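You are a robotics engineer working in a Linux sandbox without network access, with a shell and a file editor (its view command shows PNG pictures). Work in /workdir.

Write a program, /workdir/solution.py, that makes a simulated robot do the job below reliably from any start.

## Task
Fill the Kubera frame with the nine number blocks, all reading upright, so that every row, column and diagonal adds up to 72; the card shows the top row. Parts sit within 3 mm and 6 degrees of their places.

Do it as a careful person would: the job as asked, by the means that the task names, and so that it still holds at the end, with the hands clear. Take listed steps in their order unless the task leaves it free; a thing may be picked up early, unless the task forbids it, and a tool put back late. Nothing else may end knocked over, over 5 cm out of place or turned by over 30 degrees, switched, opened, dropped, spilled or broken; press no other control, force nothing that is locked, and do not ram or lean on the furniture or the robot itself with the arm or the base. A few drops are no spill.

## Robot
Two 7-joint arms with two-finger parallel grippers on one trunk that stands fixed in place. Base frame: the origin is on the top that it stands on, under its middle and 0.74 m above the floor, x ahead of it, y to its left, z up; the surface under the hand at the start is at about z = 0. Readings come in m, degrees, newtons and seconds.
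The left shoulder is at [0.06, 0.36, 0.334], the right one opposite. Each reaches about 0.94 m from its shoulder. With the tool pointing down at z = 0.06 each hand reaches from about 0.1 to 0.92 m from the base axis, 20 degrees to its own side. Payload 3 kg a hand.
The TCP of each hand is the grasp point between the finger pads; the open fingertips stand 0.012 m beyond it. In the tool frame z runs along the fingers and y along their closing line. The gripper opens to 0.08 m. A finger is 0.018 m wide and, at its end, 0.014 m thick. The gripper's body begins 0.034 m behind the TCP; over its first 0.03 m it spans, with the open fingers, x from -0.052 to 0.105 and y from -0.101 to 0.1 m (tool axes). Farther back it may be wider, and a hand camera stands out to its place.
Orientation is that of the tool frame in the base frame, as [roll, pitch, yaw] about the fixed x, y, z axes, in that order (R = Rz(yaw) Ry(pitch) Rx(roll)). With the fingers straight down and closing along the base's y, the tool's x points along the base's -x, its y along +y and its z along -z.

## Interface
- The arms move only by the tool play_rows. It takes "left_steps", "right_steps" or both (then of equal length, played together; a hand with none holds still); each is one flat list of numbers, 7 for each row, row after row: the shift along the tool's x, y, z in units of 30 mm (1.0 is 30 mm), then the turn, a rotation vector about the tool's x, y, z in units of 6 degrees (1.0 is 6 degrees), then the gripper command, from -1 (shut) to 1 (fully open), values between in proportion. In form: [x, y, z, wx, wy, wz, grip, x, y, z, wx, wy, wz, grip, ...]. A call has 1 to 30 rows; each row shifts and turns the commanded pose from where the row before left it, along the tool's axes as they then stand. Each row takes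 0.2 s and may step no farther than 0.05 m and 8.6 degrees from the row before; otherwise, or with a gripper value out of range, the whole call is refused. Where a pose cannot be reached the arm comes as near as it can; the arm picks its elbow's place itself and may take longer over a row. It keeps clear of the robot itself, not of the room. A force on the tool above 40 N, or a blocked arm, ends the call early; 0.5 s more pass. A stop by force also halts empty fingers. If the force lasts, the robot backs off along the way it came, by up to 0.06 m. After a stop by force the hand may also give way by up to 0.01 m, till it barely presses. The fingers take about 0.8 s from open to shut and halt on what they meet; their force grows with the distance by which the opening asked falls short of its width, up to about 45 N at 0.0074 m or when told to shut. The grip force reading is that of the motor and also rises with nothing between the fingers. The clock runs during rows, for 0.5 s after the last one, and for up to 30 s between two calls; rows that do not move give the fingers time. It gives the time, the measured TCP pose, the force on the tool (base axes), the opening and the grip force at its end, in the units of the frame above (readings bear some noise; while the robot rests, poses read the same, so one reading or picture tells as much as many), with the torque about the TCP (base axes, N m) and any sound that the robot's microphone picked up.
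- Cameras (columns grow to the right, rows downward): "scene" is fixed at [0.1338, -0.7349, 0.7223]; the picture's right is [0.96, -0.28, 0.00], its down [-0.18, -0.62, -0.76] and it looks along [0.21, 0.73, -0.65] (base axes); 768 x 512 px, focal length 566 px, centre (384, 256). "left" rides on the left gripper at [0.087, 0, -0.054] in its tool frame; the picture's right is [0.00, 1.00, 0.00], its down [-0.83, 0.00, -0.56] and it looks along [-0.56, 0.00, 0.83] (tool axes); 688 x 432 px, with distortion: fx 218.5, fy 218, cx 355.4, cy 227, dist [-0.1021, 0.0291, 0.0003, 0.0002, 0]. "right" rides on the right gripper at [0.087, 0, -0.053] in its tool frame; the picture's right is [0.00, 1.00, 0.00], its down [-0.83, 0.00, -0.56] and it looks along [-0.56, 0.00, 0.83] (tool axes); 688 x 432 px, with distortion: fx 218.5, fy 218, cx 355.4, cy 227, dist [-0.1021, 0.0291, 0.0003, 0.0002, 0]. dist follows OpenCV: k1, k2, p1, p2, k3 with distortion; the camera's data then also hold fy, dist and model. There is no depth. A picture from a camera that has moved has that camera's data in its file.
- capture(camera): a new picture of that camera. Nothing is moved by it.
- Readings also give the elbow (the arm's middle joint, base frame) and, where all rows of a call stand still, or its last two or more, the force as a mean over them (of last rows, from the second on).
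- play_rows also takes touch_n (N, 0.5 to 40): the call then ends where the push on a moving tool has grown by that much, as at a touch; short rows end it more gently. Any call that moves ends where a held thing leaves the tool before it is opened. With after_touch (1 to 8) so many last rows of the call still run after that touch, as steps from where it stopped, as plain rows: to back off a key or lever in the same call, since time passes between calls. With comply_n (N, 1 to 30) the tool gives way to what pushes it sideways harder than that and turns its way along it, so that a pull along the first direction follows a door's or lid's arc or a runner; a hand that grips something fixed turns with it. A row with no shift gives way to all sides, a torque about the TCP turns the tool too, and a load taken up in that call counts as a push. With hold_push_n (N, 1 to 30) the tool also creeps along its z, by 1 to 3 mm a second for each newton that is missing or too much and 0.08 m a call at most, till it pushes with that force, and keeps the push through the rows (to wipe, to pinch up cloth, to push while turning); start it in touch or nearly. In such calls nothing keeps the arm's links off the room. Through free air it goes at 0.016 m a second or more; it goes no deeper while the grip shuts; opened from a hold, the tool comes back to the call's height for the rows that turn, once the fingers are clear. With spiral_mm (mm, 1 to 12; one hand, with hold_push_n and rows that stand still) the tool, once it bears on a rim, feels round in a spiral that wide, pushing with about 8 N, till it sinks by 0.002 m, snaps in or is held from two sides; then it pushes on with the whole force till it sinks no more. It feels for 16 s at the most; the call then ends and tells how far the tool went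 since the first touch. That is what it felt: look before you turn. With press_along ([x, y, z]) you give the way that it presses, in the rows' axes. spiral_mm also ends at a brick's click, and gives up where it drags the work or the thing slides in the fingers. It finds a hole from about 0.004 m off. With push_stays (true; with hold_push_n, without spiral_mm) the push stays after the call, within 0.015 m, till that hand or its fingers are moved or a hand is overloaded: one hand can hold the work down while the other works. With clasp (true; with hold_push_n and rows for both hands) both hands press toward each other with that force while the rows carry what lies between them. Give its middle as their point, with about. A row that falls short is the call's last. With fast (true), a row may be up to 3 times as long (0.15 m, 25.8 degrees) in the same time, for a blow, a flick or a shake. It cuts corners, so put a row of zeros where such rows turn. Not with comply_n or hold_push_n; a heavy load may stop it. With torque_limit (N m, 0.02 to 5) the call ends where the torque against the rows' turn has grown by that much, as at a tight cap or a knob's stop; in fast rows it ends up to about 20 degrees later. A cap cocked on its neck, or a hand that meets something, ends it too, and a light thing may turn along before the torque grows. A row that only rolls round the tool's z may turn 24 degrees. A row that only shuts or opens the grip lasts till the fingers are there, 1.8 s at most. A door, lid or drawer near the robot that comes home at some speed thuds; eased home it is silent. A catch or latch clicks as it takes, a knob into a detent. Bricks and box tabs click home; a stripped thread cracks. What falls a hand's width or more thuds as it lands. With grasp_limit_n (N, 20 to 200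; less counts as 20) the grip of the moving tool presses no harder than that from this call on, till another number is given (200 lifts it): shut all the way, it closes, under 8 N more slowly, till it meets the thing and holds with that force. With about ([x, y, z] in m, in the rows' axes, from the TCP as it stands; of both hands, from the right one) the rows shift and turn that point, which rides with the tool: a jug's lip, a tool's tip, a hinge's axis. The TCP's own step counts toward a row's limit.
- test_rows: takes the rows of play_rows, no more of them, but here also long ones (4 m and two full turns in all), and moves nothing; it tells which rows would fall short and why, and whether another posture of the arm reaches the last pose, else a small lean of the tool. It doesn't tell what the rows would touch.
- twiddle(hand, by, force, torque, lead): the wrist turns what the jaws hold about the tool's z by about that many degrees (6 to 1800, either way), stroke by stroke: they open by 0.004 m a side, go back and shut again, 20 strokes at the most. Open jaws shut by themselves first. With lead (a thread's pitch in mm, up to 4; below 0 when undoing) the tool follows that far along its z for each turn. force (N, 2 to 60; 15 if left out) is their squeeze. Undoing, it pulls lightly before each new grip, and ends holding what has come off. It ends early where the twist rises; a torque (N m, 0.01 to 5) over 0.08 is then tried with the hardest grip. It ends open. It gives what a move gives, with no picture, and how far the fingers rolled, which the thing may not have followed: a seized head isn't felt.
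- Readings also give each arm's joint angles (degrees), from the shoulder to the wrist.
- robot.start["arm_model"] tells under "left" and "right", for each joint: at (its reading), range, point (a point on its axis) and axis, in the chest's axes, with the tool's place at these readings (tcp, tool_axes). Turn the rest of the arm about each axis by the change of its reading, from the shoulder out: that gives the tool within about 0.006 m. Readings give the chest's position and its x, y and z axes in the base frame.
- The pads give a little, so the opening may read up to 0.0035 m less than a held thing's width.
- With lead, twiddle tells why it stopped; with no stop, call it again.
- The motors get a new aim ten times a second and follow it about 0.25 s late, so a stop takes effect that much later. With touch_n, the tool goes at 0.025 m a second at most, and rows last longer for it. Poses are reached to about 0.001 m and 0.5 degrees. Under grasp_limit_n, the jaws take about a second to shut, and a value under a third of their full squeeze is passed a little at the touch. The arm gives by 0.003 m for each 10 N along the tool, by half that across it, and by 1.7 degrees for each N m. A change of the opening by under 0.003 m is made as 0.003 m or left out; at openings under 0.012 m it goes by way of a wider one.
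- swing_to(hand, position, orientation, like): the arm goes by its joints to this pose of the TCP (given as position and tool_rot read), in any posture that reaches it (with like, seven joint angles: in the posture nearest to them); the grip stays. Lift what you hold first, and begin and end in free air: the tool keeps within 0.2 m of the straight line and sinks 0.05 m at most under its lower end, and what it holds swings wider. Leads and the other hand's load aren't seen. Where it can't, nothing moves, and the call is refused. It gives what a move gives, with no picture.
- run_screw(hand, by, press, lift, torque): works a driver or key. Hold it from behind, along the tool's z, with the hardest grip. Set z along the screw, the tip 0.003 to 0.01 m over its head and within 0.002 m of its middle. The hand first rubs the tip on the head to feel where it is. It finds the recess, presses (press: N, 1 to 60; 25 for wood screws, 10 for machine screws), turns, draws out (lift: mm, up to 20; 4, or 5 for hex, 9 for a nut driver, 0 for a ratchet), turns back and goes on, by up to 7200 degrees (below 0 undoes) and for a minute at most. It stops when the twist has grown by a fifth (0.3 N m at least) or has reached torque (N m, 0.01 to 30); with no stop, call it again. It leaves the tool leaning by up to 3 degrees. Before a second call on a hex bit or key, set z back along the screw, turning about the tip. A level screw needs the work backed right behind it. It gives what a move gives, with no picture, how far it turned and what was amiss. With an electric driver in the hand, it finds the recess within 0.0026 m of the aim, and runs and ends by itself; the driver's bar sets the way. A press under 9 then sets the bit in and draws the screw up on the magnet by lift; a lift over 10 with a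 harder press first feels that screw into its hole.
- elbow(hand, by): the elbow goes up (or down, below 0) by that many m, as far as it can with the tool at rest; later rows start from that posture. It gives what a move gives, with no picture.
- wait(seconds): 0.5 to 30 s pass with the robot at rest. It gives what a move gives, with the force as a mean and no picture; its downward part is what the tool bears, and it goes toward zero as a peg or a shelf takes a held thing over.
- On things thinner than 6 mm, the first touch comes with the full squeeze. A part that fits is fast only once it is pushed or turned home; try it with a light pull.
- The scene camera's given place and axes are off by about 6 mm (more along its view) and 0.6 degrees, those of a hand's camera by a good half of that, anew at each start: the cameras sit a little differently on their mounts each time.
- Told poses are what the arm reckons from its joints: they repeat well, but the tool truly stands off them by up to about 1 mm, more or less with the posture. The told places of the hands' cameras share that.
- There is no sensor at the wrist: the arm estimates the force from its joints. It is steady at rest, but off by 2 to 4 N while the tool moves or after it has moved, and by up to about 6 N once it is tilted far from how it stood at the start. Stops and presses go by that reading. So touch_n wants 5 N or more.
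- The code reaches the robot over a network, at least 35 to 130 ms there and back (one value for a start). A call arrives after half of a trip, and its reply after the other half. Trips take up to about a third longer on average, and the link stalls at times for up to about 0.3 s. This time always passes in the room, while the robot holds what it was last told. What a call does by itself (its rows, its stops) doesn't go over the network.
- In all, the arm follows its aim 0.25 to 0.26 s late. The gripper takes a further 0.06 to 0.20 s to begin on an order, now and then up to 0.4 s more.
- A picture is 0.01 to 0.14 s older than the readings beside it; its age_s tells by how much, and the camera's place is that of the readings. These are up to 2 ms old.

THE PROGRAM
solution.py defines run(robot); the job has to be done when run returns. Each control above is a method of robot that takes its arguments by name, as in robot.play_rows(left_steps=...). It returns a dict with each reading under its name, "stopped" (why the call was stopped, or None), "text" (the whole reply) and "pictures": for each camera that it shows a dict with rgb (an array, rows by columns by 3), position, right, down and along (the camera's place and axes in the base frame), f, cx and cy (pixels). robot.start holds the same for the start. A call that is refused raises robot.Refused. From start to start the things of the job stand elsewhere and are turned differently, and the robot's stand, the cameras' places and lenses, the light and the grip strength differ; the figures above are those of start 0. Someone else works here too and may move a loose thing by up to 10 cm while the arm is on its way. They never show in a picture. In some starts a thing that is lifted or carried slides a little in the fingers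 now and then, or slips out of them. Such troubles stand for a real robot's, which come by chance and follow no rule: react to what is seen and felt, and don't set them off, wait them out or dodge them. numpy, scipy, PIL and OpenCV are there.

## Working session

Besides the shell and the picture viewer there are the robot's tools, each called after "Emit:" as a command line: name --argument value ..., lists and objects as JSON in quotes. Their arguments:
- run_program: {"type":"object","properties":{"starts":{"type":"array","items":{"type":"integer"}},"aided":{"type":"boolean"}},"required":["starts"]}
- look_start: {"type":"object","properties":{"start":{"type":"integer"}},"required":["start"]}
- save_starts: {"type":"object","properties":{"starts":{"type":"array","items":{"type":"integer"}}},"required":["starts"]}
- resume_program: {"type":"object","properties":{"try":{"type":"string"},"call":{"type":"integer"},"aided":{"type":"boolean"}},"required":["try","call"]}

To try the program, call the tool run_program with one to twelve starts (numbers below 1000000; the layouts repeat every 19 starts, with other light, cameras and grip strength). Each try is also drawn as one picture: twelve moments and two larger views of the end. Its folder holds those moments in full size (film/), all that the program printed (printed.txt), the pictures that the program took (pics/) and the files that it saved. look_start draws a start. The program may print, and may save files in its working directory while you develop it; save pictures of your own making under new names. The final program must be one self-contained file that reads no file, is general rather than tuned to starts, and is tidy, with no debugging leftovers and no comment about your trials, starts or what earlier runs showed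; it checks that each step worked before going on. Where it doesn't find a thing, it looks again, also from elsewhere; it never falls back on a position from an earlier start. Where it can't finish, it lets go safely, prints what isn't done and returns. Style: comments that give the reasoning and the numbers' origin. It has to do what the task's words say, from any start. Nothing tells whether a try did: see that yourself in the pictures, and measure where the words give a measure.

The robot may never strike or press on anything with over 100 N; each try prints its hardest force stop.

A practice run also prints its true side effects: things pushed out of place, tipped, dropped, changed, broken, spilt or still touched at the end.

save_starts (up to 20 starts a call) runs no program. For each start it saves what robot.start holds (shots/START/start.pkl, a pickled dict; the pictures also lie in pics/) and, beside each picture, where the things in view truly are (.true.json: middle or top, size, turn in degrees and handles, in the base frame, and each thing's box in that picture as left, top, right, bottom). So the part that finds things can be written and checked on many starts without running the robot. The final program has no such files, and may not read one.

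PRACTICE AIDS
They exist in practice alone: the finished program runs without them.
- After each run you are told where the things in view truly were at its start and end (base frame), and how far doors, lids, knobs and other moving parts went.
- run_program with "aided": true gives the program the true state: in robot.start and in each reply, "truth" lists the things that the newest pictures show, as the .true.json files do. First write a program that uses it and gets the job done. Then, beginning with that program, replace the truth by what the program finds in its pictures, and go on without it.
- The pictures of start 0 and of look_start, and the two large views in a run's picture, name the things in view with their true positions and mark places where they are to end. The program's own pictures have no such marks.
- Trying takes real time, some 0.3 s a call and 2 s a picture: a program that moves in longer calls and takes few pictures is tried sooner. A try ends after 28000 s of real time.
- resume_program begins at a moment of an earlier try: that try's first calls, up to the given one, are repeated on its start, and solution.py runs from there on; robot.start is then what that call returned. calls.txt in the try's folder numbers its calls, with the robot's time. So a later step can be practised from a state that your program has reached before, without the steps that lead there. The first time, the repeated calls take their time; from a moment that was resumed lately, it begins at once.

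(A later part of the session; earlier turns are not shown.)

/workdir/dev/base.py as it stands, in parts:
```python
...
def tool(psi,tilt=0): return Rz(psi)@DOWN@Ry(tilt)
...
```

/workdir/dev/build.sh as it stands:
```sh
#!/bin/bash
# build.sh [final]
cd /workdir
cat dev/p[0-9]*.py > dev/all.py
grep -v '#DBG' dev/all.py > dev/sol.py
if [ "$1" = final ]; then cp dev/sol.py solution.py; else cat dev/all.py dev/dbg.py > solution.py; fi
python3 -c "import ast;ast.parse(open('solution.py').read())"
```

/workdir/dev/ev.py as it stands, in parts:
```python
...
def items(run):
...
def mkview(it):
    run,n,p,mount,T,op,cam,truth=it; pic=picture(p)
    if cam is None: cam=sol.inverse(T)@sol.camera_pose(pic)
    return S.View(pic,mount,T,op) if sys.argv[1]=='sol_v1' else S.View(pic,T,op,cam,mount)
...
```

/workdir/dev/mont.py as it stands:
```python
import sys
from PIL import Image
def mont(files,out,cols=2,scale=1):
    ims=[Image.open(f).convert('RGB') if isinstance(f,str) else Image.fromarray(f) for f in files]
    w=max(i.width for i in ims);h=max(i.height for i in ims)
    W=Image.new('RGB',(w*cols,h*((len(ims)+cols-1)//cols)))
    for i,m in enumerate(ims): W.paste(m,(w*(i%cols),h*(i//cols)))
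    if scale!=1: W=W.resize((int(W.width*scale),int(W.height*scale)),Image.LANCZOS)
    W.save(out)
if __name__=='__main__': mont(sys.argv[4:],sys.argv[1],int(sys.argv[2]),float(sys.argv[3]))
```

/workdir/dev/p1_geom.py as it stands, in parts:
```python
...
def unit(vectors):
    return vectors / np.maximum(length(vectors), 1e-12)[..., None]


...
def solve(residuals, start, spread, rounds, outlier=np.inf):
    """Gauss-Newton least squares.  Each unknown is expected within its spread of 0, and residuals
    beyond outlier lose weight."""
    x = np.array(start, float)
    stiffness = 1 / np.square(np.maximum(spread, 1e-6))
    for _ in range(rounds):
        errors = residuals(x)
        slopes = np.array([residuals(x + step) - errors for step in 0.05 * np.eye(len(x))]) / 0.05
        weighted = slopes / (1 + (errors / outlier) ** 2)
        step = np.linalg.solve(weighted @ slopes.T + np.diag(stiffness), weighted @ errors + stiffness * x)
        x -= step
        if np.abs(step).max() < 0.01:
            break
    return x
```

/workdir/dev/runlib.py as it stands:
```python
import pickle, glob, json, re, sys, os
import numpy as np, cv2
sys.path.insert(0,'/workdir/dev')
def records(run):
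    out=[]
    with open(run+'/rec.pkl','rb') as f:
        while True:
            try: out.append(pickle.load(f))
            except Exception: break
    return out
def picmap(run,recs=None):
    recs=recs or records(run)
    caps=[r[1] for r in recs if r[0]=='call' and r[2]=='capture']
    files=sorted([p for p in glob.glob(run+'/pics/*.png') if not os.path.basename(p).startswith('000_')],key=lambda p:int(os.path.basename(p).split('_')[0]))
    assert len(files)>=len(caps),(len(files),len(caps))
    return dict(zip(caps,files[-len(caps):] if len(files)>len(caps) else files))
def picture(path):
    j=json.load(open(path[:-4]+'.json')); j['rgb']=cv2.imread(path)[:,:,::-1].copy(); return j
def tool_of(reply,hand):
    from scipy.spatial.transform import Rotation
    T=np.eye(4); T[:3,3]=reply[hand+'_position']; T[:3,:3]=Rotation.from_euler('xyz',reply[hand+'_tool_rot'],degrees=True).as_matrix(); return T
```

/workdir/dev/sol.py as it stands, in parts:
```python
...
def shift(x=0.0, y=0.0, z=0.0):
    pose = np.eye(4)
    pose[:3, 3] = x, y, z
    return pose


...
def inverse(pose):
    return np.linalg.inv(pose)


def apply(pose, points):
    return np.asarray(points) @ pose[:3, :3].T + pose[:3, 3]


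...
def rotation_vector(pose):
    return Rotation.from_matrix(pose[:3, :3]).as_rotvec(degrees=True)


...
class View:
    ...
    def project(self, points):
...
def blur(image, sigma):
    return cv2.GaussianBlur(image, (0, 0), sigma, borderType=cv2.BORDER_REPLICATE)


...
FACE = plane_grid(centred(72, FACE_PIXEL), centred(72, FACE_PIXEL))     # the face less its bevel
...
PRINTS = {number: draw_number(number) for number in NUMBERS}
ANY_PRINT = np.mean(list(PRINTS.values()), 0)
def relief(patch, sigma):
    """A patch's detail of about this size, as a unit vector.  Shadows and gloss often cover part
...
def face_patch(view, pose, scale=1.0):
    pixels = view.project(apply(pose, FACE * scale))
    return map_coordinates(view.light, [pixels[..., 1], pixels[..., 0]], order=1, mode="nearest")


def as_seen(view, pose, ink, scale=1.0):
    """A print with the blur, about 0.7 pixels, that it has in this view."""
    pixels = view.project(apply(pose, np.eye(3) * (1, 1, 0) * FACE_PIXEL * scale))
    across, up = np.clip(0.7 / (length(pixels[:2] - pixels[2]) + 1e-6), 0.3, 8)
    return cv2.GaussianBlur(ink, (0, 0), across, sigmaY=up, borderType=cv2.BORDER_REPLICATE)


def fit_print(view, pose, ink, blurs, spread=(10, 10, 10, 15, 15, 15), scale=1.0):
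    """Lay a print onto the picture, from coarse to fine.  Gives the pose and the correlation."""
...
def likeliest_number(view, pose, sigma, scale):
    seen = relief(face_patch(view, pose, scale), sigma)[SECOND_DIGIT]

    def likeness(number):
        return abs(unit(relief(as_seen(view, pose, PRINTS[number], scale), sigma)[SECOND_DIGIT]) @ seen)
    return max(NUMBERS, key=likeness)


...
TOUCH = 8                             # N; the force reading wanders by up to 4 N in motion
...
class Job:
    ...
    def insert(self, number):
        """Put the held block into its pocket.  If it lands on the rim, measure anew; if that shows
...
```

```bash
cd /workdir; python3 dev/rep.py 009 | cut -c1-1500
```

```text
009_start2  None 23lx. 27r. 25r. 22rxx. 20r. 26l [#188 block 26 cannot be read in the fingers] 26lxx. 28lxxxxx. 21lL15s. [#304 the left hand was stopped on its way] 24rL40(relay270) 24rs [#333 block 24 cannot be seated from this grip] 24rs. => The square is complete.
009_start12  None 23lxxx. 21l. 26l. 22l. 28l {#144 NOTE stopped in row 6 (left hand): the held thing left the tool; the commanded pose is now the measured o} [#144 the block left the fingers] 28l. 20r. 25rs. 27lL15s <#243 moved 27> {#244 NOTE stopped in row 4 (left hand): the held thing left the tool; the commanded pose is now the measured o} [#244 the block left the fingers] 27ls. 24lL-15(relay135) 24ls [#301 block 24 cannot be seated from this grip] 24ls. => The square is complete.
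009_start13  None 21l. 25l. 22l. 20l. 26lx. 23r. 27rs. 28rL15.?? 24rL52(relay180) 24rs. => The square is complete.
009_start15  None 25l. 21l [#56 there is no clear way] 21l. 23l. 27r {#136 NOTE stopped in row 4 (right hand): the held thing left the tool; the commanded pose is now the measured } [#136 the block left the fingers] 27rL15. 26r. 22r. 20r. 24ls. 28rL-15(relay0) 28rs {#296 NOTE stopped in row 9 (right hand): the held thing left the tool; the commanded pose is now the measured } [#296 the block left the fingers] None None None => Not done: blocks [28] are not in their pockets.
009_start17  None 23l. 21l. 25l. 26l. 22l. 27lL15. 28lxx. 20lL-15(relay90)?4 {#223 NOTE left hand out of reach, approached as far as the arm can: row 5 (row 5: joint 6 at its end (1 is at } [#223 the left hand was stopped on its way] {#225 NOTE left hand out of reach, approached as far as the arm can: row 1 (row 1: joint 5, 6 at its end (1 is } [#225 the left hand was stopped on its way] {#226 NOTE left hand out of reach, approached as far as the arm can: row 1 (row 1: joint 5, 6 at its end (1 is } [#226 the left hand was stopped on its way] {#227 NOTE left hand out of reach, approached as far as the arm can: row 1 (row 1: joint 5, 6 at its end (1 is } [#227 the left hand was stopped on its way] {#228 NOTE left hand out of reach, approached as far as the arm can: row 1 (row 1: joint 5, 6 at its end (1 is } [#228 the left hand was stopped on its way] {#229 NOTE left hand out of reach, approached as far as the arm can: row 1 (row 1: joint 5, 6 at its end (1 is } [#229 the left hand was stopped on its way] {#230 NOTE left hand out of reach, approached as far as the arm can: row 1 (row 1: joint 5, 6 at its end (1 is } [#230 the left hand was stopped on its way] {#231 NOTE left hand out of reach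, approached as far as the arm can: row 1 (row 1: joint 5, 6 at its end (1 is } [#231 the left hand was stopped on its way] {#232 NOTE left hand out of reach, approached as far as the arm can: row 1 (row 1: joint 5, 6 at its end (1 is } [#232 the left hand was stopped on its way] {#233 NOTE
009_start18  None 27l {#31 NOTE stopped in row 4 (left hand): the held thing left the tool; the commanded pose is now the measured on} [#31 the block left the fingers] 25l [#40 there is no room to grip block 25 that way] 25l. 27l {#79 NOTE stopped in row 10 (left hand): the held thing left the tool; the commanded pose is now the measured o} [#79 the block left the fingers] 27l. 26l. 22l <#142 moved 22> {#143 NOTE stopped in row 4 (left hand): the held thing left the tool; the commanded pose is now the measured o} [#143 the block left the fingers] 20lxxxx. 28lxx. 21ls [#242 block 21 cannot be read in the fingers] 22lxx. 21rs [#309 block 21 cannot be seated from this grip] 21rL15s. 23r(relay90) 23rs [#371 block 23 cannot be seated from this grip] 23ls. 24lL40(relay270) 24ls. => The square is complete.
```

```bash
cd /workdir; cat > dev/seg.sh <<'E'
#!/bin/bash
# seg.sh run from to
awk -v a=$2 -v b=$3 '{ if (match($0,/^ +#[0-9]+/)) { s=substr($0,RSTART,RLENGTH); gsub(/[ #]/,"",s); n=s+0 } if (n>=a && n<=b) print }' /workdir/runs/$1/dbg.txt | grep -v ' pic$' | sed 's/the force on the tool changed by as much as was asked.*/TOUCH/; s/^  *//' | cut -c1-${4:-170}
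E
chmod +x dev/seg.sh; dev/seg.sh 009_start2 232 275
```

```text
#232  l t 355.400 [0.3621, 0.1082, 0.0856] 0.058 [-0.8, -0.4, -0.1] [-34, 19, 60, 160, -26, 6, -46]
#233  l t 358.600 [0.3626, 0.1068, 0.0316] 0.058 [-0.7, -0.2, 0.7] [-6, 26, 31, 157, -30, -4, -44]
#234  l t 360.200 [0.3624, 0.1068, 0.0316] 0.040 [-0.2, 0.4, -0.1] [-7, 26, 32, 157, -30, -3, -44]
held 28 0.97434676 [-0.97 -0.26 -3.15] change [-0.97 -0.26 -0.15] [-0.65 0.72 0.07]
#236  l t 362.000 [0.3625, 0.1065, 0.0938] 0.040 [-0.4, -0.3, -0.4] [-40, 20, 66, 160, -25, 8, -47]
#237  l t 367.500 [0.2559, -0.1888, 0.0951] 0.040 [-0.1, -0.1, -1.0] [10, 56, 66, 115, -64, 58, -161]
held 28 0.973722 [-0.99 -0.26 -3.14] change [-0.02 0.00 0.01] [0.01 0.16 0.07]
frame [313.47 -188.44 33.12] [0.19 -0.09 -0.27] 0.927
#239  l t 369.700 [0.2559, -0.1894, 0.0665] 0.040 [-0.3, -0.3, 0.2] [12, 58, 62, 114, -67, 56, -160]
held 28 0.9753401 [-1.00 -0.26 -3.14] change [-0.01 -0.00 0.00] [-0.03 -0.05 -0.02]
frame [313.58 -188.69 33.48] [0.19 -0.03 -0.47] 0.962
#241  l t 371.000 [0.2563, -0.1893, 0.0617] 0.040 [-1.3, 0.2, 0.3] [12, 58, 62, 113, -67, 56, -160]
lineup [-0.01 -0.04] [-0.16 0.30 0.05]
#242  l t 372.900 [0.2562, -0.1892, 0.0591] 0.040 [-1.8, 0.6, 0.8] [12, 58, 61, 113, -67, 56, -160]
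#242 NOTE stopped in row 6 (left hand): TOUCH
entry -0.012 -1.034 [-1.80 0.60 0.80]
#243  l t 374.000 [0.2563, -0.189, 0.0661] 0.040 [-0.8, 0.7, -1.4] [12, 58, 62, 114, -67, 56, -160]
held 28 0.97512674 [-0.98 -0.26 -3.15] change [0.02 0.00 -0.01] [0.02 0.03 0.04]
frame [313.71 -188.62 33.48] [0.15 -0.06 -0.41] 0.947
#245  l t 375.600 [0.2557, -0.1898, 0.0619] 0.040 [-0.8, 0.5, -0.1] [12, 58, 62, 114, -68, 55, -160]
lineup [0.88 -0.11] [-0.01 -0.40 -0.04]
#246  l t 377.000 [0.255, -0.1888, 0.0617] 0.040 [-0.6, 0.5, -0.8] [12, 58, 61, 114, -67, 55, -160]
lineup [-0.30 -0.68] [0.29 0.00 -0.05]
#247  l t 378.600 [0.2558, -0.1894, 0.0609] 0.040 [-0.5, -0.7, 0.0] [13, 58, 61, 114, -67, 55, -160]
lineup [0.29 0.12] [0.29 0.00 -0.05]
#248  l t 380.600 [0.2566, -0.1887, 0.0589] 0.040 [0.2, -0.2, 0.2] [13, 58, 61, 114, -68, 55, -160]
#248 NOTE stopped in row 7 (left hand): TOUCH
entry -0.012 -1.266 [0.20 -0.20 0.20]
#249  l t 381.700 [0.2565, -0.1886, 0.0661] 0.040 [-0.5, -0.6, -0.1] [12, 57, 62, 114, -67, 55, -160]
held 28 0.97472775 [-1.10 -0.25 -3.09] change [-0.12 0.00 0.06] [-0.05 -0.05 -0.05]
frame [313.76 -188.61 33.56] [0.09 -0.04 -0.36] 0.949
#251  l t 383.100 [0.257, -0.1894, 0.0618] 0.040 [-0.7, 0.1, -1.0] [12, 58, 61, 114, -67, 55, -160]
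lineup [0.15 -0.05] [0.10 -0.06 -0.14]
#252  l t 384.900 [0.2571, -0.189, 0.059] 0.040 [-0.5, 0.8, 0.9] [13, 58, 61, 114, -67, 55, -160]
#252 NOTE stopped in row 6 (left hand): TOUCH
entry -0.012 -1.362 [-0.50 0.80 0.90]
#253  l t 386.100 [0.2572, -0.1889, 0.0663] 0.040 [-0.3, -0.1, -1.3] [12, 57, 62, 114, -67, 55, -160]
held 28 0.9753075 [-1.07 -0.25 -3.10] change [0.03 0.00 -0.02] [0.05 0.01 0.03]
frame [313.73 -188.47 33.50] [0.14 -0.07 -0.40] 0.927
#255  l t 387.600 [0.2563, -0.1888, 0.0621] 0.040 [-0.2, -0.4, -1.1] [12, 58, 61, 114, -66, 55, -160]
lineup [0.22 -0.29] [-0.30 0.25 0.37]
#256  l t 389.600 [0.2563, -0.1888, 0.0588] 0.040 [-0.7, 0.4, 0.5] [13, 58, 61, 114, -67, 55, -160]
#256 NOTE stopped in row 7 (left hand): TOUCH
entry -0.012 -1.438 [-0.70 0.40 0.50]
#257  l t 390.800 [0.2565, -0.1888, 0.066] 0.040 [-0.3, 1.4, -0.9] [12, 57, 62, 114, -66, 55, -160]
held 28 0.9749959 [-1.02 -0.26 -3.13] change [0.05 -0.01 -0.02] [0.03 0.01 0.05]
frame [313.85 -188.65 33.46] [0.15 -0.06 -0.45] 0.927
#259  l t 392.300 [0.256, -0.1904, 0.0618] 0.040 [-1.2, 0.2, -0.8] [13, 58, 61, 114, -67, 55, -160]
lineup [0.69 -0.48] [0.12 -0.07 -0.13]
#260  l t 393.700 [0.2567, -0.1895, 0.0613] 0.040 [-0.3, -0.3, 1.0] [13, 58, 61, 114, -67, 55, -160]
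lineup [-0.22 0.21] [0.12 -0.07 -0.13]
#261  l t 395.600 [0.257, -0.1893, 0.0595] 0.040 [-0.7, 0.6, 0.9] [13, 58, 61, 114, -67, 55, -160]
#261 NOTE stopped in row 6 (left hand): TOUCH
entry -0.012 -0.671 [-0.70 0.60 0.90]
#262  l t 396.700 [0.2571, -0.1892, 0.066] 0.040 [-0.2, 0.5, -0.4] [12, 57, 61, 114, -66, 55, -160]
held 28 0.97509456 [-1.01 -0.26 -3.14] change [0.01 0.00 -0.01] [0.00 0.02 0.04]
frame [313.79 -188.61 33.53] [0.12 -0.05 -0.41] 0.948
#264  l t 398.300 [0.2555, -0.1885, 0.0615] 0.040 [0.4, -0.2, -0.4] [13, 57, 61, 114, -66, 55, -160]
lineup [-0.07 -0.48] [-0.15 0.10 0.19]
#265  l t 400.100 [0.2558, -0.1884, 0.0624] 0.040 [-0.5, -0.4, -0.1] [13, 57, 61, 114, -66, 55, -160]
lineup [-0.18 -0.18] [-0.15 0.10 0.19]
#266  l t 403.600 [0.2564, -0.1886, 0.0489] 0.040 [-1.0, 0.0, -0.3] [14, 58, 60, 113, -67, 54, -160]
entry -0.012 -11.359 [-1.00 0.00 -0.30]
held 28 0.977406 [-0.99 -0.26 -3.15] change [0.02 0.00 -0.02] [-0.04 -0.04 -0.03]
#268  l t 404.800 [0.2564, -0.1886, 0.0489] 0.048 [-0.9, 0.0, 0.2] [14, 58, 60, 113, -67, 54, -160]
#269  l t 406.100 [0.255, -0.1887, 0.0809] 0.048 [-0.9, 0.0, 0.3] [12, 55, 63, 115, -64, 56, -161]
#270  l t 407.300 [0.2552, -0.1887, 0.0808] 0.000 [-0.6, -0.2, 0.4] [12, 55, 63, 115, -64, 56, -161]
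#271  l t 409.100 [0.2572, -0.1882, 0.066] 0.000 [-0.7, 0.5, -0.8] [12, 57, 61, 114, -66, 54, -160]
#272  l t 411.500 [0.2574, -0.1884, 0.0636] 0.000 [-0.7, 1.1, 1.1] [13, 57, 61, 114, -66, 54, -160]
#272 NOTE stopped in row 8 (left hand): TOUCH
press 0.190 [-0.70 1.10 1.10]
#273  l t 412.600 [0.2568, -0.1877, 0.108] 0.000 [0.1, 0.9, -0.8] [10, 53, 65, 115, -62, 57, -162]
seated 28 28 0.9845742 [-0.64 0.13 -0.18] [0.56 0.52 0.04]
MOVE Move(number=21, hand='left', side=0, lean=15, depth=0.008, direct=True)
```

```bash
cd /workdir; dev/seg.sh 009_start18 28 41; echo; dev/seg.sh 009_start17 217 225 330
```

```text
#28  l t 50.300 [0.3665, -0.3117, 0.0354] 0.058 [-1.9, 1.4, 0.9] [35, 69, 46, 72, -51, 59, -160]
#29  l t 51.900 [0.3666, -0.3117, 0.0356] 0.041 [-1.9, 1.6, 1.2] [35, 69, 46, 72, -51, 59, -160]
held 27 0.98509836 [-0.20 -0.22 -3.87] change [-0.20 -0.22 -0.87] [-0.07 0.13 0.06]
#31  l t 53.300 [0.3668, -0.3112, 0.0887] 0.000 [0.0, -1.1, 0.0] [34, 64, 48, 75, -49, 62, -160]
#31 NOTE stopped in row 4 (left hand): the held thing left the tool; the commanded pose is now the measured one
SETBACK the block left the fingers
#32  l t 54.300 [0.3665, -0.3108, 0.1096] 0.000 [-1.1, 0.5, 1.3] [33, 62, 49, 75, -48, 64, -161]
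#33  l t 55.800 [0.3663, -0.3113, 0.1098] 0.080 [-1.6, -0.2, 2.2] [33, 62, 49, 75, -48, 64, -161]
#35  l t 57.600 [0.3275, -0.2793, 0.1927] 0.080 [0.6, -0.4, 1.0] [30, 35, 42, 106, -62, 38, -107]
blocks 21:0.96,e1 22:0.96,e1 23:0.98,e1 24:0.97,e4,T11 25:0.99,e0 27:0.99,e1 missing []
MOVE Move(number=25, hand='left', side=90, lean=0, depth=0.015, direct=True)
#38  l t 68.400 [0.3504, -0.2449, 0.0914] 0.080 [-0.8, -0.2, 2.3] [53, 40, 13, 98, -13, 43, 74]
#39  l t 69.500 [0.3504, -0.2449, 0.0914] 0.058 [-0.4, -0.1, 2.4] [53, 40, 13, 98, -13, 43, 73]
blocks 25:0.99,e1 27:0.99,e1 missing []
SETBACK there is no room to grip block 25 that way
#41  l t 73.000 [0.3504, -0.2449, 0.0914] 0.066 [-0.4, -0.1, 2.4] [53, 40, 13, 98, -13, 43, 73]

blocks 20:0.97,e1 missing []
#218 test left hand would fall short: row 12, 14, 15, 16, 17, 18, 19, 20, 21, 22 (row 12: joint 5, 6 at its end (1 is at the shoulder); short by 0.002 m and 7.0 degrees; another posture of the arm reaches the last pose)
#219 test left hand would fall short: row 12 (row 12: joint 5, 6 at its end (1 is at the shoulder); short by 0.002 m and 7.0 degrees; another posture of the arm reaches the last pose)
#220 test left hand would fall short: row 7, 8, 9, 10, 11, 12, 13, 14, 15, 16, 17, 18, 19, 20, 21, 22 (row 7: joint 5, 6 at its end (1 is at the shoulder); short by 0.002 m and 4.0 degrees; another posture of the arm reaches the last pose)
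#221 test left hand would fall short: row 7, 8, 9, 10, 11, 12, 13 (row 7: joint 5, 6 at its end (1 is at the shoulder); short by 0.002 m and 4.0 degrees; another posture of the arm reaches the last pose)
#222  l t 354.200 [0.3435, 0.0428, 0.0947] 0.080 [1.9, 0.3, 0.3] [100, 29, -31, 134, 135, -17, -65]
#223  l t 356.000 [0.3681, 0.1261, 0.2224] 0.080 [1.2, -0.2, 0.9] [76, 0, -24, 137, 148, -33, -102]
#223 NOTE left hand out of reach, approached as far as the arm can: row 5 (row 5: joint 6 at its end (1 is at the shoulder); short by 0.016 m and 1.0 degrees)
SETBACK the left hand was stopped on its way
#224  l t 359.700 [0.3675, 0.1258, 0.2318] 0.080 [1.0, -0.3, 1.4] [-33, -4, 83, 136, 156, -33, -111]
#225  l t 360.800 [0.3705, 0.1311, 0.2397] 0.080 [1.3, -0.1, 0.5] [-30, -7, 76, 135, 163, -33, -120]
#225 NOTE left hand out of reach, approached as far as the arm can: row 1 (row 1: joint 5, 6 at its end (1 is at the shoulder); short by 0.022 m and 1.0 degrees)
SETBACK the left hand was stopped on its way
```

```bash
cd /workdir; python3 - <<'E'
import pickle
d=pickle.load(open('shots/0/start.pkl','rb')); m=d['arm_model']['left']
for k in m: print(k,m[k])
E
grep -A12 'number=24.*direct=False' runs/009_start13/dbg.txt | grep '^    ' | cut -c1-130 | head -8;  grep -A16 'number=24.*direct=False' runs/009_start2/dbg.txt | grep '^    ' | cut -c1-130 | sed -n '3p;6p'; dev/seg.sh 009_start17 203 216 | grep '^#'; dev/seg.sh 009_start2 302 306 250; tail -4 runs/009_start18/dbg.txt | cut -c1-250
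```

```text
at [4.76, 0.67, -1.18, 123.92, 0.01, 55.43, 3.59]
range [[-164.0, 164.0], [-99.0, 99.0], [-164.0, 164.0], [6.0, 174.0], [-164.0, 164.0], [-33.0, 179.0], [-209.0, 119.0]]
point [[0.06, 0.36, 0.0], [0.06, 0.36, 0.0], [0.0637, 0.3597, 0.316], [0.146, 0.3545, 0.3151], [0.5083, 0.3319, 0.165], [0.5083, 0.3319, 0.165], [0.5961, 0.3264, 0.058]]
axis [[0.0, 0.0, -1.0], [0.083, 0.9965, 0.0], [-0.0116, 0.001, -0.9999], [0.0625, 0.998, 0.0002], [-0.8217, 0.0513, 0.5676], [0.0624, 0.9981, 0.0001], [0.0003, -0.0001, 1.0]]
slides [False, False, False, False, False, False, False]
tcp [0.596, 0.3264, -0.042]
tool_axes [[-1.0, -0.0002, 0.0003], [-0.0002, 1.0, 0.0001], [-0.0003, 0.0001, -1.0]]
    #245  r t 385.100 [0.1911, -0.4, 0.088] 0.080 [1.8, -0.9, 1.1] [8, 2, -22, 167, -1, 63, -1]
    #246  r t 386.100 [0.1911, -0.3999, 0.0881] 0.058 [1.5, -0.9, 1.2] [8, 2, -22, 167, -1, 63, -1]
    #248  r t 389.500 [0.1911, -0.3999, 0.0881] 0.049 [1.6, -0.9, 1.1] [8, 2, -22, 167, -1, 63, -1]
    #249  r t 392.700 [0.1901, -0.3991, 0.0337] 0.049 [2.5, -2.6, 1.1] [7, 17, -18, 165, 6, 52, -8]
    #250  r t 394.400 [0.1901, -0.3991, 0.0337] 0.041 [2.6, -2.6, 1.1] [7, 17, -18, 165, 6, 52, -8]
    #252  r t 396.200 [0.1901, -0.3993, 0.0973] 0.041 [1.2, -1.2, 0.2] [7, -1, -22, 168, -2, 65, -2]
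    #254  r t 400.400 [0.3967, -0.0094, 0.0975] 0.040 [-0.7, -1.1, -0.7] [48, 36, 9, 105, -30, 88, -17]
    #311  r t 474.900 [0.1891, -0.4817, 0.0896] 0.058 [0.1, 0.1, -0.2] [-47, -3, -2, 168, 8, 56, -11]
    #315  r t 481.100 [0.1966, -0.4783, 0.0993] 0.040 [0.3, 0.8, -1.3] [-45, -5, -2, 168, 8, 58, -10]
#203  l t 327.800 [0.1369, 0.0103, 0.0898] 0.000 [1.4, 1.2, 1.2] [61, 3, 16, 159, 36, 25, -137]
#204  l t 329.200 [0.1366, 0.0105, 0.0893] 0.058 [0.4, -0.1, 0.3] [61, 3, 16, 159, 36, 25, -137]
#206  l t 333.600 [0.1372, 0.0104, 0.0353] 0.058 [0.9, 0.6, 0.0] [63, 15, 15, 156, 41, 17, -143]
#207  l t 334.800 [0.1372, 0.0107, 0.0353] 0.041 [0.9, 0.3, 0.8] [63, 15, 15, 156, 41, 17, -143]
#209  l t 336.500 [0.1375, 0.0103, 0.0977] 0.041 [1.1, 1.0, 0.1] [63, 1, 13, 159, 32, 27, -134]
#211  l t 342.200 [0.3439, 0.0431, 0.0968] 0.041 [2.2, -0.8, 0.5] [106, 32, -44, 130, 165, -16, -97]
#213  l t 345.600 [0.3432, 0.0425, 0.0487] 0.041 [0.7, -0.4, 1.0] [103, 38, -34, 132, 138, -11, -63]
#214  l t 348.300 [0.3432, 0.042, 0.0399] 0.041 [0.0, -0.2, 1.7] [103, 40, -34, 132, 138, -10, -62]
#214 NOTE stopped in row 10 (left hand): TOUCH
#215  l t 349.200 [0.3432, 0.042, 0.0398] 0.057 [0.0, -0.7, 0.7] [103, 40, -34, 132, 138, -10, -62]
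#216  l t 350.900 [0.3433, 0.0428, 0.0949] 0.057 [1.9, 0.2, 0.3] [100, 28, -31, 134, 135, -17, -65]
seated 21 21 0.97603095 [0.89 0.30 0.59] [-0.61 0.34 -0.01]
#303  l t 459.200 [0.2562, -0.2393, 0.1092] 0.080 [-0.2, 0.0, -0.9] [34, 51, 48, 93, -42, 72, 7]
#304  l t 465.000 [0.417, 0.4431, 0.6583] 0.080 [-1.5, 0.4, 0.0] [-29, -25, 10, 94, 5, 110, -18]
SETBACK the left hand was stopped on its way
#305  l t 465.800 [0.4168, 0.4427, 0.6678] 0.080 [-1.5, -0.4, -1.0] [-29, -24, 10, 92, 5, 112, -18]
#306  l t 466.700 [0.4201, 0.4391, 0.6596] 0.080 [-0.7, 0.3, -0.2] [-29, -24, 10, 94, 5, 110, -17]
MOVE Move(number=24, hand='right', side=270, lean=40, depth=0.015, direct=False)
  seated 27 27 0.9890071 [0.35 -0.07 0.08] [-0.50 0.58 -0.07]
  seated 28 28 0.9834107 [0.02 0.67 1.96] [2.65 -0.93 -0.17]
    #451  l t 700.000 [0.3865, -0.1258, 0.1672] 0.080 [0.7, -1.5, 1.3] [19, 42, 50, 97, -41, 84, -7]
    #452  l t 705.000 [0.4218, 0.4377, 0.6629] 0.080 [0.6, -1.6, 0.1] [-37, -25, 16, 92, 7, 111, -20]
```

```bash
cd /workdir; cat > dev/show.py <<'E'
"""show.py [crop] run:call ...  -> /tmp/m.png"""
import sys; sys.path.insert(0,'/workdir/dev')
from runlib import *
from mont import mont
a=sys.argv[1:]; crop=a[0]=='crop'; a=a[crop:]; fs=[]
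for i,x in enumerate(a):
    run,n=x.split(':'); m=picmap('/workdir/runs/'+run); k=min((k for k in m if k>=int(n))); im=cv2.imread(m[k])
    if crop: im=im[130:410,215:495].copy()
    cv2.putText(im,f'{run[4:]}:{k}',(4,14),0,.45,(0,255,255),1); cv2.imwrite(f'/tmp/c{i:02d}.png',im); fs.append(f'/tmp/c{i:02d}.png')
mont(fs,'/tmp/m.png',min(len(fs),4 if crop else 2 if len(fs)<5 else 3),1.3 if crop else 1 if len(fs)<5 else .85)
E
dev/seg.sh 009_start2 184 188;  dev/seg.sh 009_start18 238 242; dev/seg.sh 009_start15 293 305 ; python3 dev/show.py 009_start2:185 009_start2:188 009_start18:239 009_start18:242 009_start15:297 009_start15:303
```

```text
#184  l t 276.000 [0.4451, 0.03, 0.0357] 0.040 [-0.7, 0.2, -1.0] [16, 29, 21, 133, -28, 22, 12]
held 26 0.97949404 [-0.30 -0.08 -4.02] change [-0.30 -0.08 -1.02] [-0.12 -0.05 -0.06]
#186  l t 278.400 [0.4447, 0.0291, 0.0933] 0.040 [-1.5, -0.2, -0.7] [11, 21, 28, 135, -20, 28, 7]
#187  l t 282.700 [0.313, -0.2451, 0.0943] 0.040 [-1.0, 0.3, -0.2] [26, 50, 48, 100, -46, 51, -86]
SETBACK block 26 cannot be read in the fingers
#238  l t 374.200 [0.418, 0.0597, 0.0425] 0.040 [-2.2, -1.5, 1.3] [-104, -26, 150, 140, 38, 21, -180]
held 21 0.9709321 [-0.35 -0.05 3.78] change [-0.35 -0.05 -0.22] [-0.12 -0.39 -0.14]
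#240  l t 375.700 [0.4179, 0.0598, 0.101] 0.040 [-1.0, -0.3, -0.2] [-95, -17, 139, 143, 26, 27, -171]
#241  l t 381.500 [0.4444, -0.0197, 0.1015] 0.040 [-1.0, 1.1, 0.9] [-71, -46, 116, 124, 59, 50, 4]
SETBACK block 21 cannot be read in the fingers
#293  r t 470.200 [0.3169, -0.1906, 0.0426] 0.040 [-1.2, -0.5, 1.4] [-5, 12, 24, 165, -57, 6, 30]
held 28 0.9747021 [0.53 -0.22 2.32] change [0.53 -0.22 -1.68] [-0.73 0.33 -0.05]
#295  r t 472.000 [0.3168, -0.1907, 0.1006] 0.040 [0.0, 0.1, -2.1] [-17, -12, 61, 171, 34, 18, -34]
#296  r t 474.200 [0.2488, -0.1034, 0.1004] 0.030 [1.4, -1.1, 1.5] [4, -9, 58, 170, 27, 17, -71]
#296 NOTE stopped in row 9 (right hand): the held thing left the tool; the commanded pose is now the measured one
SETBACK the block left the fingers
#297  r t 475.300 [0.2487, -0.1035, 0.1002] 0.038 [0.6, -2.0, 0.3] [4, -9, 58, 170, 27, 16, -71]
#298  r t 476.100 [0.2486, -0.1035, 0.1109] 0.038 [-1.3, -0.1, -0.5] [7, -13, 56, 170, 31, 20, -74]
#299  r t 477.200 [0.2486, -0.1035, 0.1108] 0.080 [-1.4, 0.0, -0.6] [7, -13, 56, 170, 31, 20, -74]
#301  r t 478.600 [0.2346, -0.0552, 0.1938] 0.080 [-1.3, 0.7, -0.4] [-1, -27, 71, 151, 10, 59, -50]
blocks 20S:0.98,e1 21S:0.97,e0 22S:0.98,e1 23S:0.95,e1 24S:0.97,e1 25S:0.98,e1 26S:0.98,e1 27S:0.98,e1 missing [28]
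blocks 20S:0.98,e1 21S:0.97,e0 22S:0.98,e1 23S:0.95,e1 24S:0.97,e1 25S:0.98,e1 26S:0.98,e1 27S:0.98,e1 missing [28]
#304  r t 485.400 [0.2128, -0.156, 0.1937] 0.080 [-0.2, 2.0, 1.4] [18, -43, 54, 168, 18, 60, -60]
blocks 21S:0.97,e1 24S:0.96,e1 26S:0.98,e1 missing [28]
blocks 21S:0.97,e1 24S:0.96,e1 26S:0.98,e1 missing [28]
```

View /tmp/m.png

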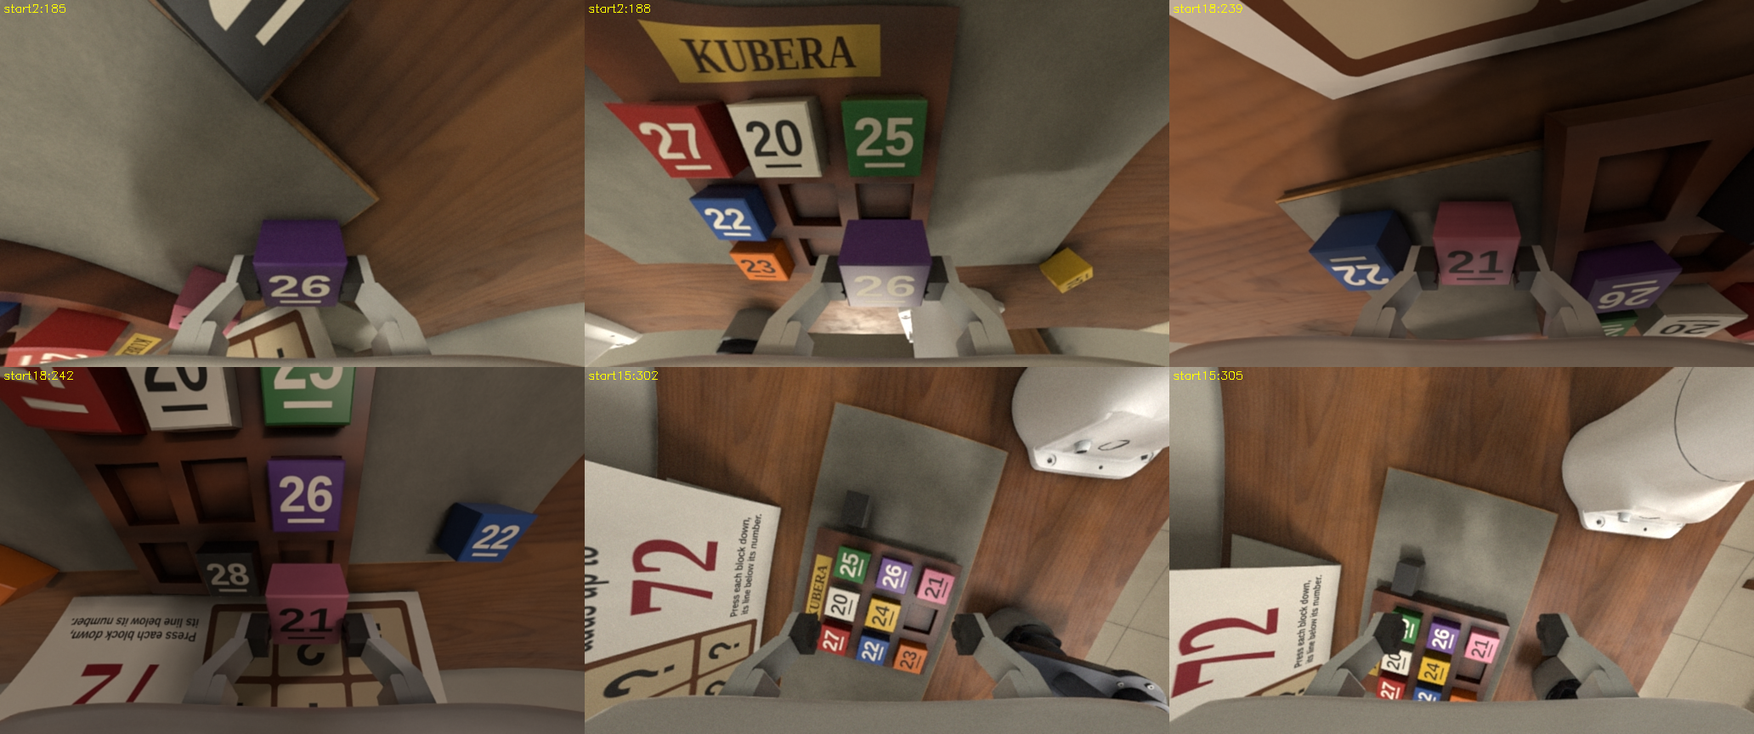

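```bash
cd /workdir; cat > /tmp/z.py <<'E'
import sys; sys.argv=['','sol']; sys.path.insert(0,'dev')
from ev import *
from sol import *
np.set_printoptions(precision=2,suppress=True,linewidth=170)
for run,n,k in (('runs/009_start2',188,26),('runs/009_start18',242,21)):
    it=[i for i in items(run) if i[1]==n][0]; v=mkview(it)
    H=[r for r in records(run) if r[0]=='held' and r[1]<n][-1][6]
    P,s=fit_print(v,v.tool@H,ANY_PRINT,(4,)); print('any',s,likeliest_number(v,P,2,1))
    for bl in ((4,2,.5),(2,.5),(.5,),(1,)):
        P,s=fit_print(v,v.tool@H,PRINTS[k],bl); G=inverse(v.tool)@P; print(bl,s,(G-H)[:3,3]*1e3,rotation_vector(G@inverse(H)),likeliest_number(v,P,1,1))
E
python3 /tmp/z.py; grep -h '  held' runs/009_*/dbg.txt | awk '{gsub(/[\[\]]/,""); c=sqrt($8*$8+$9*$9+$10*$10); r=sqrt($11*$11+$12*$12+$13*$13); if (c>2.5||r>1.5||$3<0.9) print}'
```

```text
any 0.7488877 26
(4, 2, 0.5) 0.81616044 [ 0.58  0.12 -0.26] [-0.66  0.6  -0.99] 26
(2, 0.5) 0.8011335 [ 1.3   0.1  -0.65] [-0.44  0.87 -0.67] 26
(0.5,) 0.81373656 [ 0.78  0.09 -0.37] [-0.37  0.67 -0.44] 26
(1,) 0.8622788 [ 0.41  0.09 -0.15] [-0.58  0.58 -0.63] 26
any 0.32096303 25
(4, 2, 0.5) 0.08086552 [ 6.48  0.03 -4.61] [-0.16  6.87 -4.09] 21
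(2, 0.5) 0.13096397 [ 3.97 -0.36 -2.68] [ 0.93  4.28 -1.56] 21
(0.5,) 0.15056147 [ 2.18 -0.16 -1.29] [ 0.02  2.12 -1.26] 21
(1,) 0.18495005 [ 4.1  -0.39 -2.65] [ 0.69  3.11 -1.45] 21
  held 22 0.9870206 1.19 0.06 -0.05 change -0.23 0.03 3.76 0.07 -1.43 -0.06
  held 24 0.88357544 -1.90 -0.02 -0.40 change -0.62 -0.02 0.38 0.22 -0.04 0.05
  held 24 0.88166535 -2.63 0.01 0.11 change -0.73 0.03 0.50 -0.12 -0.16 -0.20
  held 26 0.957947 0.87 -0.23 -0.83 change -0.06 0.00 3.61 -0.15 0.00 -0.04
  held 21 0.9557629 0.33 -0.11 8.88 change 0.68 -0.06 5.10 0.05 -1.68 0.28
  held 23 0.9517442 0.08 -0.39 2.18 change -0.91 -0.02 5.54 -0.18 -1.61 0.78
  held 24 0.8952966 2.38 0.19 3.34 change -1.23 0.19 0.11 1.88 0.17 2.56
  held 24 0.981444 1.62 -0.09 3.93 change -0.76 -0.28 0.59 -2.35 -0.14 -2.82
  held 24 0.97165596 0.88 -0.26 6.85 change 0.38 -0.03 3.99 -0.20 -0.81 0.03
  held 22 0.9605721 2.35 -0.13 -4.91 change 2.35 -0.13 -1.91 -0.16 0.84 -0.44
  held 22 0.8375259 3.19 -0.10 -5.39 change 0.85 0.03 -0.48 -0.07 0.39 -0.24
  held 22 0.8303659 3.37 -0.07 -5.48 change 0.18 0.02 -0.10 0.05 0.06 -0.02
  held 22 0.8385794 3.23 -0.09 -5.41 change -0.14 -0.02 0.08 -0.06 -0.05 -0.03
  held 22 0.836003 3.27 -0.09 -5.43 change 0.04 0.00 -0.02 -0.01 -0.00 0.06
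  held 22 0.88336325 1.67 -0.16 -4.54 change -1.60 -0.07 0.89 0.02 -0.70 0.42
  held 22 0.86555016 2.16 -0.13 -4.82 change 0.49 0.03 -0.28 -0.15 0.19 -0.29
```

```bash
cd /workdir; cat > /tmp/z.py <<'E'
import sys; sys.argv=['','sol']; sys.path.insert(0,'dev')
from ev import *
from sol import *
import copy
np.set_printoptions(precision=2,suppress=True,linewidth=170)
def best_mix(v,P,k):
    lin=(v.rgb/255)**2.2; pix=v.project(apply(P,FACE))
    ch=[map_coordinates(lin[...,c],[pix[...,1],pix[...,0]],order=1,mode='nearest') for c in range(3)]
    D=np.array([(blur(c,1)-blur(c,3)).ravel() for c in ch]).T; w=np.linalg.lstsq(D,relief(as_seen(v,P,PRINTS[k]),1),rcond=None)[0]
    u=copy.copy(v); u.light=lin@(w/np.abs(w).sum()).astype(np.float32); return u,w/np.abs(w).sum()
def held(v,H,k):
    def like(dz):
        P=v.tool@shift(z=dz)@H; return abs(relief(face_patch(v,P),2)@relief(as_seen(v,P,PRINTS[k]),2))
    dz=max(np.arange(-.006,.014,.001),key=like); return v.tool@shift(z=dz)@H,dz
if __name__=='__main__':
  for run,ns,k in (('runs/009_start2',[185,188],26),('runs/009_start18',[239,242],21),('runs/009_start2',range(118,150),22)):
    hs=[r for r in records(run) if r[0]=='held' and r[4]==k and r[1]>=ns[0]]; H=hs[0][5]
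    for it in [i for i in items(run) if i[1] in ns and .037<i[5]<.0425]:
        v=mkview(it); P,dz=held(v,H,k); o=[]
        P,s=fit_print(v,P,PRINTS[k],(2,.5)); G=inverse(v.tool)@P; o+=[round(float(s),2),(G-H)[:3,3]*1e3]
        u,w=best_mix(v,P,k)
        for bl in (.5,1):
            Q,s=fit_print(u,P,PRINTS[k],(bl,)); G=inverse(v.tool)@Q; o+=[round(float(s),2),(G-H)[:3,3]*1e3]
        print(it[1],round(dz*1e3),*o,w,rotation_vector(G@inverse(H)))
E
python3 /tmp/z.py; python3 dev/show.py crop 009_start2:188 009_start18:242 009_start2:128 009_start2:140
```

```text
185 -1 0.98 [-0.39 -0.08 -0.98] 0.98 [-0.11 -0.08 -1.13] 0.99 [-0.42 -0.09 -0.96] [ 0.15 -0.19  0.65] [-0.1  -0.12  0.  ]
188 -1 0.81 [ 0.84  0.02 -1.59] 0.88 [ 0.37 -0.03 -1.36] 0.95 [-0.36 -0.06 -0.97] [ 0.28  0.2  -0.51] [-0.32 -0.13 -0.22]
239 0 0.97 [ 0.21 -0.08 -0.62] 0.97 [ 0.5  -0.09 -0.82] 0.98 [ 0.16 -0.06 -0.58] [-0.2  -0.45  0.35] [-0.04 -0.18 -0.08]
242 5 0.93 [ 0.31 -0.1   4.91] 0.87 [ 0.99 -0.13  4.37] 0.94 [ 0.37 -0.12  4.85] [-0.05 -0.49  0.46] [-0.04 -1.82 -0.02]
119 -1 0.97 [ 1.76 -0.14 -1.57] 0.97 [ 1.92 -0.14 -1.66] 0.99 [ 1.38 -0.16 -1.36] [-0.32  0.54 -0.14] [-0.13  0.4  -0.28]
122 -1 0.85 [ 2.9  -0.11 -2.22] 0.95 [ 1.75 -0.16 -1.58] 0.98 [ 0.74 -0.22 -1.02] [ 0.28  0.27 -0.45] [-0.14  0.15 -0.19]
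124 -1 0.84 [ 3.17 -0.09 -2.37] 0.95 [ 1.82 -0.16 -1.61] 0.98 [ 0.84 -0.21 -1.07] [ 0.17  0.38 -0.45] [-0.14  0.21 -0.25]
127 -1 0.85 [ 2.97 -0.1  -2.26] 0.95 [ 1.78 -0.15 -1.6 ] 0.98 [ 0.84 -0.21 -1.07] [ 0.22  0.33 -0.45] [-0.1   0.21 -0.18]
131 -1 0.86 [ 2.65 -0.11 -2.08] 0.95 [ 1.64 -0.15 -1.52] 0.98 [ 0.73 -0.21 -1.01] [ 0.16  0.39 -0.45] [-0.16  0.14 -0.21]
138 -1 0.88 [ 2.03 -0.14 -1.74] 0.95 [ 1.51 -0.17 -1.45] 0.98 [ 0.69 -0.23 -0.99] [ 0.28  0.27 -0.45] [-0.21  0.04 -0.11]
142 -1 0.87 [ 2.1  -0.13 -1.78] 0.95 [ 1.63 -0.16 -1.53] 0.98 [ 1.08 -0.2  -1.22] [ 0.27  0.28 -0.45] [-0.28  0.12 -0.26]
```

View /tmp/m.png

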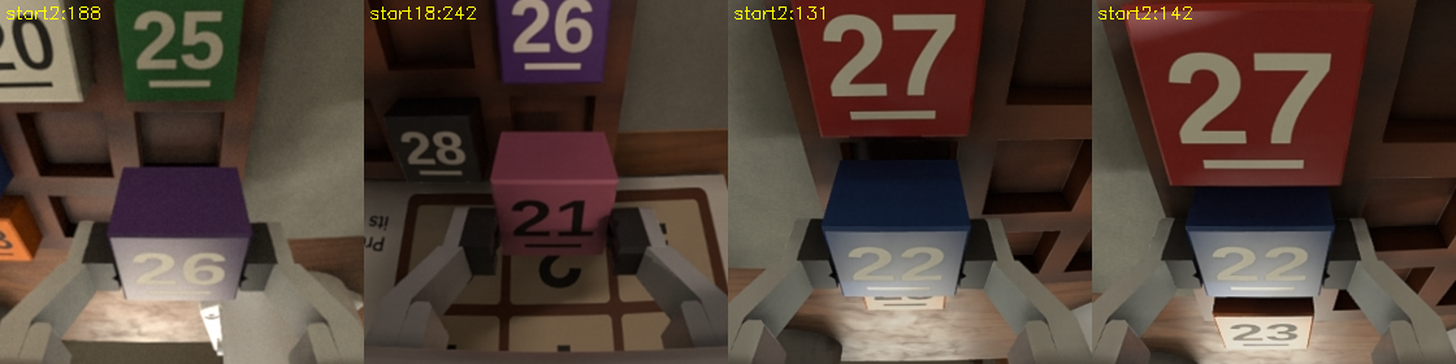

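```bash
cd /workdir; sed -i 's|for step in 0.05 \* np.eye(len(x))\]) / 0.05|for step in 0.002 * np.eye(len(x))]) / 0.002|' dev/p1_geom.py; bash dev/build.sh; cp /tmp/z.py dev/hz.py; cat > dev/t7.py <<'E'
import sys; runs=sys.argv[1:]
from hz import *
def grips(run):
    its={i[1]:i for i in items(run)}; out=[]; prev=None
    for r in records(run):
        if r[0]=='held':
            if prev is None or not np.allclose(prev,r[5]): out.append([])
            out[-1].append((r[4],r[6],its[r[1]])); prev=r[6]
    return [g for g in out if len(g)>=3 and np.ptp([apply(inverse(g[0][1]),h[:3,3])@np.cross(inverse(g[0][1])[:3,1],unit(apply(inverse(g[0][1]),(.087,0,-.054)))) for _,h,_ in g])<.0004]
def one(g):
    R=[]
    for k,H,it in g:
        v=mkview(it); P,dz=held(v,g[0][1],k); P,s=fit_print(v,P,PRINTS[k],(2,1)); u,w=best_mix(v,P,k); row=[]
        for vv,bl in ((v,.5),(v,1),(u,.5),(u,1),(u,1.5)):
            Q,s=fit_print(vv,P,PRINTS[k],(bl,)); G=inverse(v.tool)@Q; row.append(np.r_[apply(G,(0,0,-.03))*1e3,rotation_vector(G@inverse(g[0][1])),s])
        R.append(row)
    return np.array(R)
G=[g for run in runs for g in grips(run)]
with Pool(2) as p: R=p.map(one,G)
D=np.concatenate([r-r.mean(0) for r in R]); A=np.concatenate(R)
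for i,n in enumerate(('grey.5','grey1','mix.5','mix1','mix1.5')): print(n,len(D),'std',D[:,i,:6].std(0),'max',np.abs(D[:,i,:6]).max(0),'mean x vs grey1 %.2f'%(A[:,i,0]-A[:,1,0]).mean(),np.percentile(A[:,i,6],[0,2,50]))
E
OMP_NUM_THREADS=1 python3 dev/t7.py runs/009_*
```

```text
grey.5 225 std [0.06 0.02 0.03 0.04 0.03 0.04] max [0.39 0.09 0.18 0.14 0.12 0.22] mean x vs grey1 0.06 [0.89 0.89 0.97]
grey1 225 std [0.07 0.03 0.03 0.04 0.04 0.05] max [0.44 0.15 0.23 0.18 0.18 0.28] mean x vs grey1 0.00 [0.92 0.92 0.98]
mix.5 225 std [0.09 0.03 0.04 0.05 0.06 0.04] max [0.32 0.15 0.17 0.27 0.34 0.17] mean x vs grey1 0.07 [0.85 0.85 0.97]
mix1 225 std [0.1  0.04 0.05 0.07 0.07 0.06] max [0.38 0.17 0.18 0.3  0.42 0.22] mean x vs grey1 0.01 [0.89 0.9  0.98]
mix1.5 225 std [0.13 0.04 0.06 0.07 0.08 0.07] max [0.54 0.2  0.27 0.35 0.49 0.24] mean x vs grey1 -0.04 [0.91 0.92 0.99]
```

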